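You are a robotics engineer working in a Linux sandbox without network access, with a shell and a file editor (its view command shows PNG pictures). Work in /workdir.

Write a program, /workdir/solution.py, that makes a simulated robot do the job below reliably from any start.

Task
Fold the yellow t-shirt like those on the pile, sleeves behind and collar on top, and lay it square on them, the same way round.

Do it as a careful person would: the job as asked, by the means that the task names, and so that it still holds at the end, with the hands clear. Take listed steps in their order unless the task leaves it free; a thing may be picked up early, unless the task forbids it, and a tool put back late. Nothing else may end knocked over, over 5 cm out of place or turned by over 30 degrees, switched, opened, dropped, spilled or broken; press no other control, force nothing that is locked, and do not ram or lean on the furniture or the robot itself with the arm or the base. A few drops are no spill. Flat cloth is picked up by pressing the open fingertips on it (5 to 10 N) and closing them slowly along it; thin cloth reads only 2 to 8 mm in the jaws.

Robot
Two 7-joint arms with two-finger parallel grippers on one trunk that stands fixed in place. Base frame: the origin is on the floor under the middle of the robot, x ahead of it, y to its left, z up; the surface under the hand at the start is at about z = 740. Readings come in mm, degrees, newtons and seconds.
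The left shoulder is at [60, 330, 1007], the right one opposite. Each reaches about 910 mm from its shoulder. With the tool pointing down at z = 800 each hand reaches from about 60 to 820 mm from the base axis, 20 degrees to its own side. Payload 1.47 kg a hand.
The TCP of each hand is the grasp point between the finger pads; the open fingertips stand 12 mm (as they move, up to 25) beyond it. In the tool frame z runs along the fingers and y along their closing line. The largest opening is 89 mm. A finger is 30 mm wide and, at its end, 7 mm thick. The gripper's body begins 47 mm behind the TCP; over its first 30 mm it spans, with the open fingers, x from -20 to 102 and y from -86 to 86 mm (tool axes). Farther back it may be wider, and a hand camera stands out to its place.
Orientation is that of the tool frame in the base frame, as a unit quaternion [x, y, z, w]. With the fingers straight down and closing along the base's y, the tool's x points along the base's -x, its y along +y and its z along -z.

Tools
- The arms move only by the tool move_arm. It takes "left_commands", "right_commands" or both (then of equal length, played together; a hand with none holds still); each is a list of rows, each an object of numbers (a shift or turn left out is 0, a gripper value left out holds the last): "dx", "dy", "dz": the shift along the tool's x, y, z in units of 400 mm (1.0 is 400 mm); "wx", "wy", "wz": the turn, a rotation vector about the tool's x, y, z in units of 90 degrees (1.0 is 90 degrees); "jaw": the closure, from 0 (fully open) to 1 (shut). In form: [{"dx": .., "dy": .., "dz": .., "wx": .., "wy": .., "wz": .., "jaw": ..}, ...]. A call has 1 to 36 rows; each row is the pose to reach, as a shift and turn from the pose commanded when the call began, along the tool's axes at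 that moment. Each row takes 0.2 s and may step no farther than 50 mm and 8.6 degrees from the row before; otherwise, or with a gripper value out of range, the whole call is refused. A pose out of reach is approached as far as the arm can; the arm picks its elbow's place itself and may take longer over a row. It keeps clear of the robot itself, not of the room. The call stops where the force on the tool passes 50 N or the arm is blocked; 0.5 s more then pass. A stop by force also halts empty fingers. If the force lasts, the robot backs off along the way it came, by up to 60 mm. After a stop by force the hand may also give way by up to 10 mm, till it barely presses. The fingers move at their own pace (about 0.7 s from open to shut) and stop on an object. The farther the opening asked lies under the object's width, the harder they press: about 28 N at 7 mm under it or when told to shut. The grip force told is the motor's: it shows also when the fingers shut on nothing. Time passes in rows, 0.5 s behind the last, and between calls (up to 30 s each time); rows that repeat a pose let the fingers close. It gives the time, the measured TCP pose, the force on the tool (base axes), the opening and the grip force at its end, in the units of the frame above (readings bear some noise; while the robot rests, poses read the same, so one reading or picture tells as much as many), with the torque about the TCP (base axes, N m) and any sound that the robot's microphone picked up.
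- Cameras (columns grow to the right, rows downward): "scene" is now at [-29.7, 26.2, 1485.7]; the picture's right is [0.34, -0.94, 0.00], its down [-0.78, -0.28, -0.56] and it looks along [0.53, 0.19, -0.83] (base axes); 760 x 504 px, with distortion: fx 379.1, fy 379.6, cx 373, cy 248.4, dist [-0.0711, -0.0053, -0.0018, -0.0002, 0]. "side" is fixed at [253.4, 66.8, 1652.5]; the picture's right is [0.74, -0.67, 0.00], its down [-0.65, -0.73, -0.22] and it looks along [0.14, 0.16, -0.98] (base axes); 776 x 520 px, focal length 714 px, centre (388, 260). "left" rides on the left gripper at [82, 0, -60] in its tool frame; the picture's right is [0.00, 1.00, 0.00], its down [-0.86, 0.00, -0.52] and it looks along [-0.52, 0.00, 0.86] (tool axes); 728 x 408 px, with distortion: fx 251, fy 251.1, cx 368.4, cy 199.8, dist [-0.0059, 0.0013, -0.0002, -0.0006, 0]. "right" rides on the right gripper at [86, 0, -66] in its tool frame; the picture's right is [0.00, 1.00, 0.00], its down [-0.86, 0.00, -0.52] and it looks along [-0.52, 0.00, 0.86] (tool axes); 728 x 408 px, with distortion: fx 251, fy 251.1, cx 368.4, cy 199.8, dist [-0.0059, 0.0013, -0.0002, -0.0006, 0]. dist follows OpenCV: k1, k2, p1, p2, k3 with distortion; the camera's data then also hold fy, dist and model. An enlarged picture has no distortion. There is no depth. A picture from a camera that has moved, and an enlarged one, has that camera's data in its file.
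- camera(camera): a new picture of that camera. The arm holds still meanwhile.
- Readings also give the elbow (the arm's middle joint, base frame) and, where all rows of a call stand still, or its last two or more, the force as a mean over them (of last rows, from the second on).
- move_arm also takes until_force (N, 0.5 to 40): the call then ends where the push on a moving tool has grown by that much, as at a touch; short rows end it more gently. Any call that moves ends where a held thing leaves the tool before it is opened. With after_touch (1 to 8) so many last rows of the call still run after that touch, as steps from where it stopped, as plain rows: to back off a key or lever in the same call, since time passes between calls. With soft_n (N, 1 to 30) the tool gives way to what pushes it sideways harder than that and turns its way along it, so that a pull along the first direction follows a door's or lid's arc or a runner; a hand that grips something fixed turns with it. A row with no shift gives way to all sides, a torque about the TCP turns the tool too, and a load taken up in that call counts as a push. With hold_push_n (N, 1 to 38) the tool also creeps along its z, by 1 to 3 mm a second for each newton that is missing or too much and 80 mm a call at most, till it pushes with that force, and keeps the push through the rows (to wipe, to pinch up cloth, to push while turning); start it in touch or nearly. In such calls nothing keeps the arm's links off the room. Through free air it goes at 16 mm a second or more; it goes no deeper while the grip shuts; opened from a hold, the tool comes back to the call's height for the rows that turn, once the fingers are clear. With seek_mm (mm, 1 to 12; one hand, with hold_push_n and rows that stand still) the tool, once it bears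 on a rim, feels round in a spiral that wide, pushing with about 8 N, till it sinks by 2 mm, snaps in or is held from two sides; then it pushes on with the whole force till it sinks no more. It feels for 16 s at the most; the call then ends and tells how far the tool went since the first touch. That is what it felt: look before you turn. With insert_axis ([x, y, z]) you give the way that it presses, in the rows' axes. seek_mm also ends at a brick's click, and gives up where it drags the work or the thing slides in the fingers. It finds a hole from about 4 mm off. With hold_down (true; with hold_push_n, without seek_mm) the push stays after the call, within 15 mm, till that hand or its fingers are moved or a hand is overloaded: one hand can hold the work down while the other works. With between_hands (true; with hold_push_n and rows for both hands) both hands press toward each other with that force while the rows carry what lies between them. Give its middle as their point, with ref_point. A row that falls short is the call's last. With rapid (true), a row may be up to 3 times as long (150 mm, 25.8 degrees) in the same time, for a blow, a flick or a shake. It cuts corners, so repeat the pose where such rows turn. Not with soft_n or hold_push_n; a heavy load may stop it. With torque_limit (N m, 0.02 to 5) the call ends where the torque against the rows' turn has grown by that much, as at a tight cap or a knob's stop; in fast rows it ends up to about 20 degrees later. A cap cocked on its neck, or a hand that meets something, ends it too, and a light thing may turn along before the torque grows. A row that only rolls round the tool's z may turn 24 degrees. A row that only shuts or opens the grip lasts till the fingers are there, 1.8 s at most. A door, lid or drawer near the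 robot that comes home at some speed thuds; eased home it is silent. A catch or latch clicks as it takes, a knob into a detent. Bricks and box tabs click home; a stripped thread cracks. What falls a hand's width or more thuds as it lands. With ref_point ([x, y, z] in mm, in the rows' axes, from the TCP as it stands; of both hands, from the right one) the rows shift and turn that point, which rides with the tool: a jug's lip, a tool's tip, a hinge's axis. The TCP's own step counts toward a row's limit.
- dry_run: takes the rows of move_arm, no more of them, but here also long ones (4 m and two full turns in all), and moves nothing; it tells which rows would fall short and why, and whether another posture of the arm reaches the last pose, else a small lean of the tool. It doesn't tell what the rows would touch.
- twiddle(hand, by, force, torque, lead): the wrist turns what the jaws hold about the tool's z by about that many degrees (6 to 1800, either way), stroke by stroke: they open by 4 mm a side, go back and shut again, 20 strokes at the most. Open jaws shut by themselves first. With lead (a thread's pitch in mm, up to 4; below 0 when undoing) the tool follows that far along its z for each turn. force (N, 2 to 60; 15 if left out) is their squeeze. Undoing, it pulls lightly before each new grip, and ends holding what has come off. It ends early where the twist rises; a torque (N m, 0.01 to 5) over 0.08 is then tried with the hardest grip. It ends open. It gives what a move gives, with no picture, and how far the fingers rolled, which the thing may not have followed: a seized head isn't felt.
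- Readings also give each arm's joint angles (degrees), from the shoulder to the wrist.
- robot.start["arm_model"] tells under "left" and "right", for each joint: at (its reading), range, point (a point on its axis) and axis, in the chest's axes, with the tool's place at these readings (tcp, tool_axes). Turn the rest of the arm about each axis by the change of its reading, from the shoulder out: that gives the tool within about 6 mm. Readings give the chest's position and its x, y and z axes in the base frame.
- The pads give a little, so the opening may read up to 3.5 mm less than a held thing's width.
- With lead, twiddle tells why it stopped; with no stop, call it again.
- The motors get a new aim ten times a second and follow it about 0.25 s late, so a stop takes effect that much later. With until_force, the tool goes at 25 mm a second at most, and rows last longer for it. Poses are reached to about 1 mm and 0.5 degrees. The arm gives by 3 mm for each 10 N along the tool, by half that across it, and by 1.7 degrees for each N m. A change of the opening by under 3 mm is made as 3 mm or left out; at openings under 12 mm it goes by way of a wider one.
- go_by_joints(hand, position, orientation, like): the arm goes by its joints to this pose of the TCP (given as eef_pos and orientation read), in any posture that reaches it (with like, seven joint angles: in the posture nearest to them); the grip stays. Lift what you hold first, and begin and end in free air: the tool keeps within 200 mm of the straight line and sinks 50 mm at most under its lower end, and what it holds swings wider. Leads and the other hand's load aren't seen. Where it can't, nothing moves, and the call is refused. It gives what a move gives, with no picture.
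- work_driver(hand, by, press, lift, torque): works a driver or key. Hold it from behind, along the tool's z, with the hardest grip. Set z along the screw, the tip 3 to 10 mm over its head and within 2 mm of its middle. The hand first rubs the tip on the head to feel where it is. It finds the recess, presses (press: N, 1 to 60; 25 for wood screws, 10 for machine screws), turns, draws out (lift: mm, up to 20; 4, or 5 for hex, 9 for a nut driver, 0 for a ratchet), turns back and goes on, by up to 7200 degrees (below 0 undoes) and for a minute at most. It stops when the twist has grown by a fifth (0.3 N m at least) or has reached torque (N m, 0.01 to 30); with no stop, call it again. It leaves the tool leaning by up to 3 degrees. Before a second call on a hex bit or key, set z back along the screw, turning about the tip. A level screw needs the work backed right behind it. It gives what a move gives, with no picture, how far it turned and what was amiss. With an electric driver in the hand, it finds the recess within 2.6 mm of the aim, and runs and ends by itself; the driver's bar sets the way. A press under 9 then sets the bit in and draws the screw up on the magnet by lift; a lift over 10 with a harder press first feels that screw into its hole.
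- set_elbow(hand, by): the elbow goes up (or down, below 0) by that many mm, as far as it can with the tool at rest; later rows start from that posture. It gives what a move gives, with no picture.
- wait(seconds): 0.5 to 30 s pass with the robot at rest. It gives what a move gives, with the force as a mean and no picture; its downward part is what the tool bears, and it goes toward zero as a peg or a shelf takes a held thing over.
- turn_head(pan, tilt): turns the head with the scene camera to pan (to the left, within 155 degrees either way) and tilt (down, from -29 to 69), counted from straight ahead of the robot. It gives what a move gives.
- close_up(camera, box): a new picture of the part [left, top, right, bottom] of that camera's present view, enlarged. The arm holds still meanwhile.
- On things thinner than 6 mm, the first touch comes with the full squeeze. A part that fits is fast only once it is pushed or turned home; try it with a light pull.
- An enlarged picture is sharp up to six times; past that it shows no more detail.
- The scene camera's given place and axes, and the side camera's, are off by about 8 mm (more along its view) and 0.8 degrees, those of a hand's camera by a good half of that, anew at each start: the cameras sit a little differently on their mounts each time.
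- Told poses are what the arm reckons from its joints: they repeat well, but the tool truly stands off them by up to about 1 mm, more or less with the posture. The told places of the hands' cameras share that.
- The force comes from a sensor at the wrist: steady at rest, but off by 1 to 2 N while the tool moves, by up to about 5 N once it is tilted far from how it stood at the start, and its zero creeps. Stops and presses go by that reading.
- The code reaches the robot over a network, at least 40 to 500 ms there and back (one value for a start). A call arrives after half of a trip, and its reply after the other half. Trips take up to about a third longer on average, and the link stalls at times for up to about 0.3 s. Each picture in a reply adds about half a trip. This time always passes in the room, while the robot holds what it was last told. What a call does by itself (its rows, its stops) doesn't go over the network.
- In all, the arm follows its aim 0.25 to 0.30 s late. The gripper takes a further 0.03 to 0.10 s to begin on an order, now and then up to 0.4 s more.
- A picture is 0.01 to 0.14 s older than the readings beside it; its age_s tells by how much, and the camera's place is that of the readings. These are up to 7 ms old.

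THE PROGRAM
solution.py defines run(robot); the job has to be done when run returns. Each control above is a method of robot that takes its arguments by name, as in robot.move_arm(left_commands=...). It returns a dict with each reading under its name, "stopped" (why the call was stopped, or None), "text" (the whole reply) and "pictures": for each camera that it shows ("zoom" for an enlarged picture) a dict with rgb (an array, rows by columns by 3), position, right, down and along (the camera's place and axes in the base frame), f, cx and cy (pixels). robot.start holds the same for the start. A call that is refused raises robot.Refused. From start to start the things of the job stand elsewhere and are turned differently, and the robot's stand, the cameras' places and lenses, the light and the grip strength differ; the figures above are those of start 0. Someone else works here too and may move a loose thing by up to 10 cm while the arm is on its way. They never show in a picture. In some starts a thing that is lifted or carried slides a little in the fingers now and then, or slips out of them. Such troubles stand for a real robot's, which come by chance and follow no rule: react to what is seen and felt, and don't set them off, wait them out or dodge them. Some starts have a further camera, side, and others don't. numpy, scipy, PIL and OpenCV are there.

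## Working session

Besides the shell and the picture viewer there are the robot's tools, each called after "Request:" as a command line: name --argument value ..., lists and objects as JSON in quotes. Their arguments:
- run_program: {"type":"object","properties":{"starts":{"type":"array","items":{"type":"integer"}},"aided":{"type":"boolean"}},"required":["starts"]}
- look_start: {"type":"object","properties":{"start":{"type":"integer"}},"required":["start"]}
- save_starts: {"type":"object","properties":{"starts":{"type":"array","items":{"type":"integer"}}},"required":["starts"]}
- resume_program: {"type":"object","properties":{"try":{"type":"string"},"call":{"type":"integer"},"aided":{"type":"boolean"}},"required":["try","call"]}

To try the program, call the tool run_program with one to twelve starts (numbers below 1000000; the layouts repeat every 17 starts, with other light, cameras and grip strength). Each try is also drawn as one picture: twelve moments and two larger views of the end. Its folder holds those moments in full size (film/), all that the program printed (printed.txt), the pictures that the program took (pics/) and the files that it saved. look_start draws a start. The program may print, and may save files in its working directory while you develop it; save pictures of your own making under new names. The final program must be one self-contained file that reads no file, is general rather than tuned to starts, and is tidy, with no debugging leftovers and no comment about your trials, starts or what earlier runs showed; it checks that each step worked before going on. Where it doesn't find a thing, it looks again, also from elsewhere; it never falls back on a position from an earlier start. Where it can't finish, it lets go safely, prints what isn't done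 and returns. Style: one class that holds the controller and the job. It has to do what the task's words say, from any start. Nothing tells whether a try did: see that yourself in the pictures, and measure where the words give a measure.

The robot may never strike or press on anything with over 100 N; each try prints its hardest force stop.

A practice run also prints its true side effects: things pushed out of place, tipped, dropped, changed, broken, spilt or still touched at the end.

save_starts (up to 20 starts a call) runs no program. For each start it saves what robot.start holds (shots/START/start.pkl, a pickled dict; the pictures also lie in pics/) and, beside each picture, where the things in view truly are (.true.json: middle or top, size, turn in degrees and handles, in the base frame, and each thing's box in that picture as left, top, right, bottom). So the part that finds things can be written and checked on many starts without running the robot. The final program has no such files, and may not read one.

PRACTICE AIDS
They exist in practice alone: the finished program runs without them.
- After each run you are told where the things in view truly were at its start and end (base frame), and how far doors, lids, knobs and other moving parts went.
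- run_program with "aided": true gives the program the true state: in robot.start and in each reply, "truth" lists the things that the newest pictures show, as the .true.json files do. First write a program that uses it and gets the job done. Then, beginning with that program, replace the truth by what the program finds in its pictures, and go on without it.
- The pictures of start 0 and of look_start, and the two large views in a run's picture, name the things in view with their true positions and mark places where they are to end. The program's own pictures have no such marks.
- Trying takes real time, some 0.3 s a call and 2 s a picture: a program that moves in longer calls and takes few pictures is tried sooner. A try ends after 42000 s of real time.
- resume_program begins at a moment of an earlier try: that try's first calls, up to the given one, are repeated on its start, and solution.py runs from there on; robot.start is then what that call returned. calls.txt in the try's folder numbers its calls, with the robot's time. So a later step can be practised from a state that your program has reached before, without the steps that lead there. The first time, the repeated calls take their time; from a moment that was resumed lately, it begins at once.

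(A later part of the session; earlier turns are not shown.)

```bash
cd /workdir && ls -la . dev runs && cat solution.py && cat dev/base.py
```

```text
.:
total 32
drwxr-xr-x  7 agent agent 4096 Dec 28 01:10 .
drwxr-xr-x 22 root  root  4096 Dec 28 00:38 ..
drwxr-xr-x  4 agent agent 4096 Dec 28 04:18 dev
drwxr-xr-x  2 agent agent 4096 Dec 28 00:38 pics
drwxr-xr-x 47 agent agent 4096 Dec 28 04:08 runs
drwxr-xr-x 19 agent agent 4096 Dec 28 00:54 shots
-rw-r--r--  1 agent agent  944 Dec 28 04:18 solution.py
drwxr-xr-x  3 agent agent 4096 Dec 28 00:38 start0

dev:
total 136
drwxr-xr-x 4 agent agent  4096 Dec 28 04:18 .
drwxr-xr-x 7 agent agent  4096 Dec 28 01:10 ..
drwxr-xr-x 2 agent agent  4096 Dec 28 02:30 __pycache__
-rw-r--r-- 1 agent agent 19419 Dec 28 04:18 base.py
-rw-r--r-- 1 agent agent  2112 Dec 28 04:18 devtools.py
-rw-r--r-- 1 agent agent  6688 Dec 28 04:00 exp007.py
-rw-r--r-- 1 agent agent  2421 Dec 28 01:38 fake.py
-rw-r--r-- 1 agent agent  1748 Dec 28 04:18 ghost.py
-rw-r--r-- 1 agent agent 21816 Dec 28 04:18 job.py
-rw-r--r-- 1 agent agent  1917 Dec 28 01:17 kin.py
-rw-r--r-- 1 agent agent  5960 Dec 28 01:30 lib.py
-rw-r--r-- 1 agent agent  7363 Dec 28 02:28 lib2.py
-rw-r--r-- 1 agent agent   905 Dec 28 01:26 mont.py
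-rw-r--r-- 1 agent agent  1062 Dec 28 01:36 t_cal.py
-rw-r--r-- 1 agent agent  1262 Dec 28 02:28 t_fake.py
-rw-r--r-- 1 agent agent   511 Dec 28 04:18 t_ghost.py
-rw-r--r-- 1 agent agent   772 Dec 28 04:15 t_perc.py
-rw-r--r-- 1 agent agent  1827 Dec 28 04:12 t_tmpl.py
-rw-r--r-- 1 agent agent  1307 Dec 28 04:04 tops.py
drwxr-xr-x 2 agent agent  4096 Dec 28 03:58 view
-rw-r--r-- 1 agent agent   803 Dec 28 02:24 views.py
-rw-r--r-- 1 agent agent  3129 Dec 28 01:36 vis.py

runs:
total 188
drwxr-xr-x 47 agent agent 4096 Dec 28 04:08 .
drwxr-xr-x  7 agent agent 4096 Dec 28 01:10 ..
drwxr-xr-x  3 agent agent 4096 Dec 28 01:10 002_start3
drwxr-xr-x  4 agent agent 4096 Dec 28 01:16 003_start3
drwxr-xr-x  4 agent agent 4096 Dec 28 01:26 004_start2
drwxr-xr-x  4 agent agent 4096 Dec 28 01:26 004_start3
drwxr-xr-x  4 agent agent 4096 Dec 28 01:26 004_start5
drwxr-xr-x  4 agent agent 4096 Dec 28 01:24 004_start9
drwxr-xr-x  4 agent agent 4096 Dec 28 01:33 005_start0
drwxr-xr-x  4 agent agent 4096 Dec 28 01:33 005_start1
drwxr-xr-x  4 agent agent 4096 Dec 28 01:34 005_start10
drwxr-xr-x  4 agent agent 4096 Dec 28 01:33 005_start12
drwxr-xr-x  4 agent agent 4096 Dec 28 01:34 005_start13
drwxr-xr-x  4 agent agent 4096 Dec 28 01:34 005_start14
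drwxr-xr-x  4 agent agent 4096 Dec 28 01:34 005_start16
drwxr-xr-x  4 agent agent 4096 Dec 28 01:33 005_start3
drwxr-xr-x  4 agent agent 4096 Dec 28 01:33 005_start4
drwxr-xr-x  4 agent agent 4096 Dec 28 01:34 005_start5
drwxr-xr-x  4 agent agent 4096 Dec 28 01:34 005_start7
drwxr-xr-x  4 agent agent 4096 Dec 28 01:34 005_start8
drwxr-xr-x  4 agent agent 4096 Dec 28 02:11 006_start0
drwxr-xr-x  4 agent agent 4096 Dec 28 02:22 006_start1
drwxr-xr-x  4 agent agent 4096 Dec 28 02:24 006_start10
drwxr-xr-x  4 agent agent 4096 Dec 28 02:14 006_start12
drwxr-xr-x  4 agent agent 4096 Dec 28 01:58 006_start13
drwxr-xr-x  4 agent agent 4096 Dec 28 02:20 006_start16
drwxr-xr-x  4 agent agent 4096 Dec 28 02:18 006_start2
drwxr-xr-x  4 agent agent 4096 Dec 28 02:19 006_start3
drwxr-xr-x  4 agent agent 4096 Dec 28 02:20 006_start4
drwxr-xr-x  4 agent agent 4096 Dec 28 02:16 006_start5
drwxr-xr-x  4 agent agent 4096 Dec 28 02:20 006_start7
drwxr-xr-x  4 agent agent 4096 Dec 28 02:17 006_start8
drwxr-xr-x  4 agent agent 4096 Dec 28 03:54 007_start0
drwxr-xr-x  4 agent agent 4096 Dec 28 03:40 007_start1
drwxr-xr-x  4 agent agent 4096 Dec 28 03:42 007_start10
drwxr-xr-x  4 agent agent 4096 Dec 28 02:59 007_start12
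drwxr-xr-x  4 agent agent 4096 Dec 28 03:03 007_start13
drwxr-xr-x  4 agent agent 4096 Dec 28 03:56 007_start16
drwxr-xr-x  4 agent agent 4096 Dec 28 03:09 007_start2
drwxr-xr-x  4 agent agent 4096 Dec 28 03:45 007_start3
drwxr-xr-x  4 agent agent 4096 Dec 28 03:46 007_start4
drwxr-xr-x  4 agent agent 4096 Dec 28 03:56 007_start5
drwxr-xr-x  4 agent agent 4096 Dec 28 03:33 007_start7
drwxr-xr-x  4 agent agent 4096 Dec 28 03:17 007_start8
drwxr-xr-x  3 agent agent 4096 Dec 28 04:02 008_start1
drwxr-xr-x  3 agent agent 4096 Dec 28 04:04 009_start3
drwxr-xr-x  3 agent agent 4096 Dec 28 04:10 010_start1
import sys; sys.path.insert(0,'/workdir/dev')
from ghost import *
VAR={0:{},7:{},10:{},14:{'carry':'collar','hem_first':1},11:{'carry':'collar','hem_first':1},8:{'sides':{'left':90,'right':90}},1:{'carry':'strip'},13:{'carry':'strip'}}
class G(Ghost):
    def get_ready(s):
        super().get_ready()
        log('truth',[(x['centre'],x.get('yaw')) for x in s.state['truth']])
        c=Job.look(s,'heap').points.mean(0)
        s.go({'step':130,'right':dict(xy=c-[20,0],z=150,gap=70,side=20,lean=(0,0))},{'right':dict(z=30)},{'right':dict(z=28,gap=0)},{'right':dict(z=30)},{'right':dict(z=28)},{'right':dict(z=30)})
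        s.go({'step':100,'right':dict(z=430)},{'step':130,'right':dict(xy=(s.front+300,-800),side=-30)},{'step':100,'right':dict(z=110)},{'right':dict(z=112,gap=60)},{'right':dict(z=114)},{'step':100,'right':dict(z=300)})
        s.park()
def run(robot):
    g=G(robot); g.V=VAR[int(os.getcwd().split('start')[-1])]; g.work()
"""Shake out a T-shirt, fold it like those on the pile and lay it on them.

Lengths are in mm, angles in degrees, places in the base frame. A garment's pose is (x, y, heading):
the point between the tips of its collar, and the direction from its hem to its collar. Points of the
pattern are (across, down) from there.
"""
from types import SimpleNamespace

import cv2
import numpy as np
from scipy import ndimage
from scipy.optimize import least_squares
from scipy.spatial.transform import Rotation

HANDS = ("left", "right")
SIDE = {"left": 1, "right": -1}
OTHER = {"left": "right", "right": "left"}
SHOULDER = {hand: np.array([60.0, 330.0 * SIDE[hand], 1007.0]) for hand in HANDS}
FULL_GAP = 89.0
FINGERTIP = 24.6    # beyond the TCP, with the jaws nearly shut
WRIST = 247.0       # behind the TCP
WRIST_OFFSET = 76.0
LEAST_STRETCH = 185.0  # of an arm, shoulder to wrist
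MOST_STRETCH = 612.0

HALF_WIDTH = 155.0
LENGTH = 445.0
PILE_HALF_WIDTH = 90.0
PILE_LENGTH = 218.0
PILE_HEIGHT = 42.0

CELL = 2.0
GRID_X = np.arange(130.0, 1100.0, CELL)
GRID_Y = np.arange(-850.0, 760.0, CELL)


def unit(vector):
    return np.asarray(vector, float) / np.linalg.norm(vector)


def azimuth(vector):
    return float(np.degrees(np.arctan2(vector[1], vector[0])))


def direction(angle):
    return np.array([np.cos(np.radians(angle)), np.sin(np.radians(angle))])


def wrap(angle):
    return (angle + 180) % 360 - 180


def mirrored_line(*corners, spacing=6.0):
    """Points along a line of the pattern, and along its mirror image."""
    corners = np.array(corners, float)
    half = np.vstack([np.linspace(a, b, max(2, int(np.linalg.norm(b - a) / spacing)), endpoint=False)
                      for a, b in zip(corners, corners[1:])])
    return np.vstack([half, half * [-1, 1]])


COLLAR = ((0, 15), (25, 13), (42, 0), (54, 8))
SHIRT_OUTLINE = np.vstack([mirrored_line(*COLLAR, (127, 41)), mirrored_line((157, 200), (155, 370), spacing=9)])
HEM_OUTLINE = mirrored_line((0, 0), (150, 0), (155, 8), (155, 130))
FOLDED_OUTLINE = mirrored_line(*COLLAR, (88, 22), (91, 35), (87, 205), (75, 215), (0, 218))
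FRONT_NECKLINE = mirrored_line((0, 67), (14, 65), (27, 59), (38, 49), (45, 38), spacing=3)


def place(pose, points):
    """Where points of the pattern lie for a garment in this pose."""
    points = np.asarray(points, float)
    return pose[:2] + points[..., :1] * direction(pose[2] + 90) - points[..., 1:] * direction(pose[2])


def unplace(pose, points):
    offset = np.asarray(points, float) - pose[:2]
    return np.stack([offset @ direction(pose[2] + 90), -offset @ direction(pose[2])], -1)


def at_height(points, z):
    points = np.asarray(points, float)
    return np.concatenate([points, np.full(points.shape[:-1] + (1,), float(z))], -1)


def project(picture, points):
    offset = np.asarray(points, float) - picture["position"]
    depth = offset @ picture["along"]
    depth = np.where(depth > 1, depth, np.nan)
    x, y = offset @ picture["right"] / depth, offset @ picture["down"] / depth
    if picture.get("dist") is not None:
        k1, k2, p1, p2, k3 = picture["dist"]
        r2 = x * x + y * y
        gain = np.where(r2 < 3.2, 1 + k1 * r2 + k2 * r2 ** 2 + k3 * r2 ** 3, np.nan)
        x, y = (x * gain + 2 * p1 * x * y + p2 * (r2 + 2 * x * x),
                y * gain + p1 * (r2 + 2 * y * y) + 2 * p2 * x * y)
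    return np.stack([picture["cx"] + picture["f"] * x, picture["cy"] + picture.get("fy", picture["f"]) * y], -1)


def resample(picture, points):
    """The colours that a picture shows at a grid of points; black outside it."""
    pixels = np.nan_to_num(project(picture, points), nan=-9).astype(np.float32)
    return cv2.remap(np.ascontiguousarray(picture["rgb"]), pixels[..., 0], pixels[..., 1], cv2.INTER_LINEAR)


def remounted(picture, error):
    """The picture with its camera shifted and turned along its own axes."""
    axes = np.array([picture[key] for key in ("right", "down", "along")]).T
    turned = axes @ Rotation.from_rotvec(error[3:], degrees=True).as_matrix()
    return dict(picture, position=picture["position"] + axes @ error[:3],
                right=turned[:, 0], down=turned[:, 1], along=turned[:, 2])


def find_fingertips(picture, tip, turn):
    """The pixel at which the shut fingertips' end shows, and how well they match there."""
    corners = np.array([[x, y, z] for x in (-15, 15) for y in (-7, 7) for z in (-22, 0)])
    expected = project(picture, tip)
    scale = picture["f"] / np.linalg.norm(tip - picture["position"])
    half = int(40 * scale)
    outline = project(picture, tip + turn.apply(corners)) - expected + half
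    shape = np.zeros((2 * half, 2 * half), np.uint8)
    cv2.fillConvexPoly(shape, cv2.convexHull(np.round(outline * 8).astype(np.int32)), 1, shift=3)
    end = np.arange(2 * half)[:, None] > outline[:, 1].max() - 14 * scale
    inside = end & (shape > 0) & (cv2.distanceTransform(shape, cv2.DIST_L2, 5) < 4 * scale)
    around = end & (shape == 0) & (cv2.distanceTransform(1 - shape, cv2.DIST_L2, 5) < 4 * scale)
    light = cv2.GaussianBlur(picture["rgb"], (0, 0), 1).max(2).astype(np.float32)
    dark = np.clip(2 - light / (0.35 * np.percentile(light, 70)), 0, 1).astype(np.float32)
    match = cv2.matchTemplate(dark, (inside / inside.sum() - around / around.sum()).astype(np.float32), cv2.TM_CCORR)
    rows, columns = np.indices(match.shape) + half
    match[np.hypot(columns - expected[0], rows - expected[1]) > 50 * scale] = -1
    best = np.unravel_index(match.argmax(), match.shape)
    return np.array([columns[best], rows[best]], float), float(match[best])


def yellow(colours):
    hsv = cv2.cvtColor(cv2.GaussianBlur(colours, (0, 0), 0.6), cv2.COLOR_RGB2HSV)
    mask = (hsv[..., 0] >= 16) & (hsv[..., 0] <= 32) & (hsv[..., 1] > 120) & (hsv[..., 2] > 25)
    return ndimage.binary_opening(mask, np.ones((2, 2)))


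def table_grid(z):
    return at_height(np.stack(np.meshgrid(GRID_X, GRID_Y, indexing="ij"), -1), z)


def patches(mask, least=4000):
    """The connected parts of a mask of the table, largest first."""
    labels, _ = ndimage.label(mask)
    areas = np.bincount(labels.ravel())[1:] * CELL ** 2
    found = []
    for label in np.argsort(-areas)[:np.sum(areas > least)] + 1:
        part = ndimage.binary_fill_holes(labels == label).astype(np.uint8)
        rows, columns = np.nonzero(part)
        outside = cv2.distanceTransform(1 - part, cv2.DIST_L2, 5) - cv2.distanceTransform(part, cv2.DIST_L2, 5)
        found.append(SimpleNamespace(points=np.c_[GRID_X[rows], GRID_Y[columns]], area=len(rows) * CELL ** 2,
                                     outside=(outside - 0.5 * np.sign(outside)) * CELL))
    return found


def beyond_edge(patch, points):
    """How far points lie outside a patch (below 0: inside it)."""
    cells = (np.asarray(points) - [GRID_X[0], GRID_Y[0]]) / CELL
    return ndimage.map_coordinates(patch.outside, np.moveaxis(cells, -1, 0), order=1, mode="nearest")


def fit_outline(patch, outline, headings=range(0, 360, 6), near=None, foot=None):
    """The pose in which an outline best follows a patch's edge, and the share of it that does.

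    For a thick thing, foot tells where the points under the outline show.
    """
    def misfit(pose):
        points = place(pose, outline)
        off = beyond_edge(patch, points)
        return off if foot is None else np.maximum(off, beyond_edge(patch, foot(points)))

    points, guesses = patch.points[::7], [] if near is None else [near]
    for heading in headings:
        across, down = unplace(np.array([0, 0, heading]), points).T
        top = down.min()
        for rows in (down < top + 25, down < top + 110, down > top + outline[:, 1].max() - 60):
            if rows.any():
                middle = (across[rows].min() + across[rows].max()) / 2
                guesses.append(np.r_[place(np.array([0, 0, heading]), (middle, top)), heading])
    guesses.sort(key=lambda pose: np.minimum(abs(misfit(pose)), 25).mean())
    fits = []
    for pose in guesses[:6]:
        for slack in (10, 3):
            pose = least_squares(misfit, pose, loss="cauchy", f_scale=slack, x_scale=[1, 1, 0.3], max_nfev=12).x
        fits.append((pose, float(np.mean(abs(misfit(pose)) < 6)), np.minimum(abs(misfit(pose)), 12).mean()))
    return min(fits, key=lambda fit: fit[2])[:2]


def neckline(picture, pose, z):
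    """How clearly the seam of the deep front neckline shows, and how far off its place in the pattern."""
    grid = np.stack(np.meshgrid(np.arange(-80.0, 81), np.arange(0.0, 100), indexing="ij"), -1)
    light = resample(picture, at_height(place(pose, grid), z)).astype(np.float32)[..., :2].sum(-1) + 1
    lines = np.clip(1 - cv2.GaussianBlur(light, (0, 0), 1.2) / cv2.GaussianBlur(light, (0, 0), 5), -0.05, 0.08)
    shifts = np.array([(across, down) for across in range(-24, 25, 2) for down in range(-10, 15)])
    cells = np.round(FRONT_NECKLINE + shifts[:, None] + [80, 0]).astype(int)
    strength = np.percentile(lines[cells[..., 0], cells[..., 1]], 30, axis=1)
    return float(strength.max()), shifts[strength.argmax()]


def tip_of(points, outward, inset=14):
    """A point just inside the corner that lies farthest this way, and the direction in which that corner points."""
    end = points[np.argmax(points @ outward)]
    distance = np.linalg.norm(points - end, axis=1)
    way = unit(end - points[distance < 45].mean(0))
    near = points[distance < 28]
    reach = (near @ way).max()
    middle = near[near @ way > reach - 2 * inset].mean(0)
    return middle + way * (reach - inset - middle @ way), azimuth(way)


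def edge_of(points, through, outward):
    """Where a finger-wide lane through a point, followed in this direction, leaves the cloth."""
    offset = points - through
    lane = offset[abs(offset @ direction(outward + 90)) < 11] @ direction(outward)
    if len(lane) < 20:
        return None
    return through + direction(outward) * (np.sort(lane)[-6] + CELL / 2)


def tool_turn(camera_side, lean):
    """The tool with its camera at this azimuth and its fingers leaning by a level vector of degrees."""
    upright = Rotation.from_euler("xz", [180, camera_side], degrees=True)
    return Rotation.from_rotvec([lean[1], -lean[0], 0], degrees=True) * upright


def arm_stretch(hand, tip, turn):
    """The distance from shoulder to wrist, and the roll of the last joint."""
    x, y, z = turn.as_matrix().T
    reach = tip - (FINGERTIP + WRIST) * z - SHOULDER[hand]
    across = reach - (reach @ z) * z
    return np.hypot(reach @ z, np.linalg.norm(across) - WRIST_OFFSET), azimuth((across @ x, across @ y))


def within_reach(hand, tip, camera_side, lean):
    """The lean, with as much more of it from or to the shoulder as the arm needs to get there."""
    def stretch(lean):
        return arm_stretch(hand, tip, tool_turn(camera_side, lean))[0]

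    cramped = stretch(lean) < LEAST_STRETCH
    way = unit((tip - SHOULDER[hand])[:2]) * (-1 if cramped else 1)
    extra = 0.0
    for step in (8, 2, 0.5):
        while extra < 85 and (stretch(lean + extra * way) < LEAST_STRETCH if cramped
                              else stretch(lean + extra * way) > MOST_STRETCH):
            extra += step
        extra = max(0.0, extra - step)
    return lean + extra * way


def tip_drop(turn, gap):
    """How far the lowest corner of the fingertips lies under their middle."""
    x, y, _ = turn.as_matrix().T
    return 13 * abs(x[2]) + (gap / 2 + 5) * abs(y[2])


class Controller:
    def __init__(self, robot):
        self.robot = robot
        self.state = dict(robot.start)
        self.table = 740.0
        self.aim = {}
        self.mount = np.zeros(6)
        self.scene = robot.start["pictures"]["scene"]

    # ---- arms ----

    def call(self, control, **arguments):
        reply = getattr(self.robot, control)(**arguments)
        self.state.update(reply)
        return reply

    def turn(self, hand):
        return Rotation.from_quat(self.state[hand + "_orientation"])

    def tip(self, hand):
        return self.state[hand + "_eef_pos"] + self.turn(hand).apply([0, 0, FINGERTIP])

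    def holds(self, *hands):
        return all(0.6 < self.state[hand + "_finger_gap"] < 20 and self.aim[hand]["gap"] == 0 for hand in hands)

    def pose_for(self, hand, aim):
        """TCP, turn and gap for an aim; its height is that of the fingertips' lowest corner over the table."""
        tip = np.r_[aim["xy"], self.table + aim["z"]]
        turn = tool_turn(aim["side"], aim["lean"])
        return tip + [0, 0, tip_drop(turn, aim["gap"])] - turn.apply([0, 0, FINGERTIP]), turn, aim["gap"]

    def resolved(self, hand, aim, change):
        aim = dict(aim, **change)
        aim["xy"], aim["lean"] = np.array(aim["xy"], float), np.array(aim["lean"], float)
        away = azimuth(aim["xy"] - SHOULDER[hand][:2])
        aim["side"] = away + wrap(aim["side"] - away)
        aim["lean"] = within_reach(hand, np.r_[aim["xy"], self.table + aim["z"] + 6], aim["side"], aim["lean"])
        return aim

    def plan(self, legs):
        """Rows for each hand. A leg gives changes of the hands' aims, and may give a step length and least rows."""
        hands = [hand for hand in HANDS if any(hand in leg for leg in legs)]
        aims = {hand: self.aim[hand] for hand in hands}
        rows = {hand: [] for hand in hands}
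        for leg in legs:
            step = leg.get("step", 45)
            ends = {hand: self.resolved(hand, aims[hand], leg.get(hand, {})) for hand in hands}
            count = leg.get("rows", 1)
            while True:
                paths = {hand: [self.pose_for(hand, {key: aims[hand][key] + (end - aims[hand][key]) * k / count
                                                     for key, end in ends[hand].items()}) for k in range(count + 1)]
                         for hand in hands}
                load = max(max(np.linalg.norm(a[0] - b[0]) / min(2 * step, 135),
                               np.linalg.norm(a[0] + a[1].apply([0, 0, FINGERTIP]) - b[0] - b[1].apply([0, 0, FINGERTIP])) / step,
                               np.degrees((a[1].inv() * b[1]).magnitude()) / (20 if step > 60 else 14))
                           for path in paths.values() for a, b in zip(path, path[1:]))
                if load <= 1:
                    break
                count = max(count + 1, int(count * load))
            for hand in hands:
                rows[hand] += paths[hand][1:]
            aims = ends
        return rows, aims

    def commands(self, rows):
        commands = {}
        for hand, poses in rows.items():
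            origin, back = np.array(self.state[hand + "_eef_pos"]), self.turn(hand).inv()
            commands[hand + "_commands"] = [
                dict(zip(("dx", "dy", "dz", "wx", "wy", "wz", "jaw"),
                         np.r_[back.apply(tcp - origin) / 400, (back * turn).as_rotvec(degrees=True) / 90,
                               np.clip(1 - gap / FULL_GAP, 0, 1)].tolist())) for tcp, turn, gap in poses]
        return commands

    def take_stock(self, hand):
        """Sets the aim to where the hand is."""
        turn, tip, aim = self.turn(hand), self.tip(hand), self.aim[hand]
        fingers = turn.apply([0, 0, 1])
        lean = fingers[:2] / max(np.linalg.norm(fingers[:2]), 1e-9) * np.degrees(np.arccos(np.clip(-fingers[2], -1, 1)))
        side = azimuth(((tool_turn(0, lean) * tool_turn(0, (0, 0)).inv()).inv() * turn).apply([1, 0, 0]))
        self.aim[hand] = dict(xy=tip[:2], z=tip[2] - self.table - tip_drop(turn, aim["gap"]),
                              side=aim["side"] + wrap(side - aim["side"]), lean=lean, gap=aim["gap"])

    def go(self, *legs, **options):
        """Plays the legs; true if the hands got to their ends."""
        rows, aims = self.plan(legs)
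        count = len(next(iter(rows.values())))
        share = int(np.ceil(count / np.ceil(count / 30)))
        for first in range(0, count, share):
            part = {hand: poses[first:first + share] for hand, poses in rows.items()}
            try:
                stopped = self.call("move_arm", **self.commands(part), **(options or {"rapid": True}))["stopped"]
            except self.robot.Refused:
                stopped = self.call("wait", seconds=0.5) is not None
            if stopped:
                break
        self.aim.update(aims)
        missed = [hand for hand in rows if np.linalg.norm(self.state[hand + "_eef_pos"] - rows[hand][-1][0]) > 8]
        for hand in rows:
            if stopped or options or hand in missed:
                self.aim[hand]["gap"] = part[hand][-1][2]
                self.take_stock(hand)
        return not stopped and not missed

    def go_by_joints(self, hand, **aim):
        """Takes a hand to an aim in a posture with the elbow up and the wrist in the middle of its range."""
        aim = self.resolved(hand, dict(side=0.0, lean=(0, 0), gap=self.aim.get(hand, {}).get("gap", FULL_GAP)), aim)
        tcp, turn, _ = self.pose_for(hand, aim)
        away = azimuth(tcp - SHOULDER[hand])
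        like = [-SIDE[hand] * away, 0, 0, 100, 0, 80, -SIDE[hand] * wrap(away - aim["side"])]
        self.call("go_by_joints", hand=hand, position=tcp.tolist(), orientation=turn.as_quat().tolist(), like=like)
        self.aim[hand] = aim

    # ---- eyes ----

    def picture(self, points=None):
        """A picture of the head's camera, enlarged to these points if any are given."""
        if points is None:
            self.scene = self.call("camera", camera="scene")["pictures"]["scene"]
            return remounted(self.scene, self.mount)
        height, width = self.scene["rgb"].shape[:2]
        pixels = project(remounted(self.scene, self.mount), points).reshape(-1, 2)
        low = np.clip(np.nanmin(pixels, 0), 0, [width - 60, height - 40])
        high = np.clip(np.nanmax(pixels, 0), low + [60, 40], [width, height])
        box = np.r_[low, high].astype(int).tolist()
        return remounted(self.call("close_up", camera="scene", box=box)["pictures"]["zoom"], self.mount)

    def face(self, pan, tilt):
        self.call("turn_head", pan=float(pan), tilt=float(tilt))
        return self.picture()

    def calibrate(self):
        """Finds how the head's camera sits on its mount, from where it sees the fingertips."""
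        sightings = []
        for spots in (((600, 200, 165), (520, -500, 135)), ((520, 50, 185), (680, -400, 135)),
                      ((500, 100, 285), (450, -300, 285))):
            self.go({"step": 120, **{hand: dict(xy=spot[:2], z=spot[2], gap=0) for hand, spot in zip(HANDS, spots)}},
                    {"rows": 1})
            for hand in HANDS:
                tip = self.tip(hand)
                margin = 42 * np.linalg.norm(tip - self.scene["position"]) / self.scene["f"]
                picture = self.picture([tip + sign * margin * (1.5 * self.scene["right"] + self.scene["down"])
                                        for sign in (-1, 1)])
                pixel, match = find_fingertips(picture, tip, self.turn(hand))
                if match > 0.6:
                    sightings.append((picture, tip, pixel))

        def misfit(error):
            seen = [(project(remounted(picture, error), tip) - pixel) * np.linalg.norm(tip - picture["position"])
                    / picture["f"] / 0.7 for picture, tip, pixel in sightings]
            return np.concatenate(seen + [error / [8, 8, 8, 0.8, 0.8, 0.8]])

        self.mount = least_squares(misfit, np.zeros(6), loss="soft_l1", f_scale=2.0).x
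```

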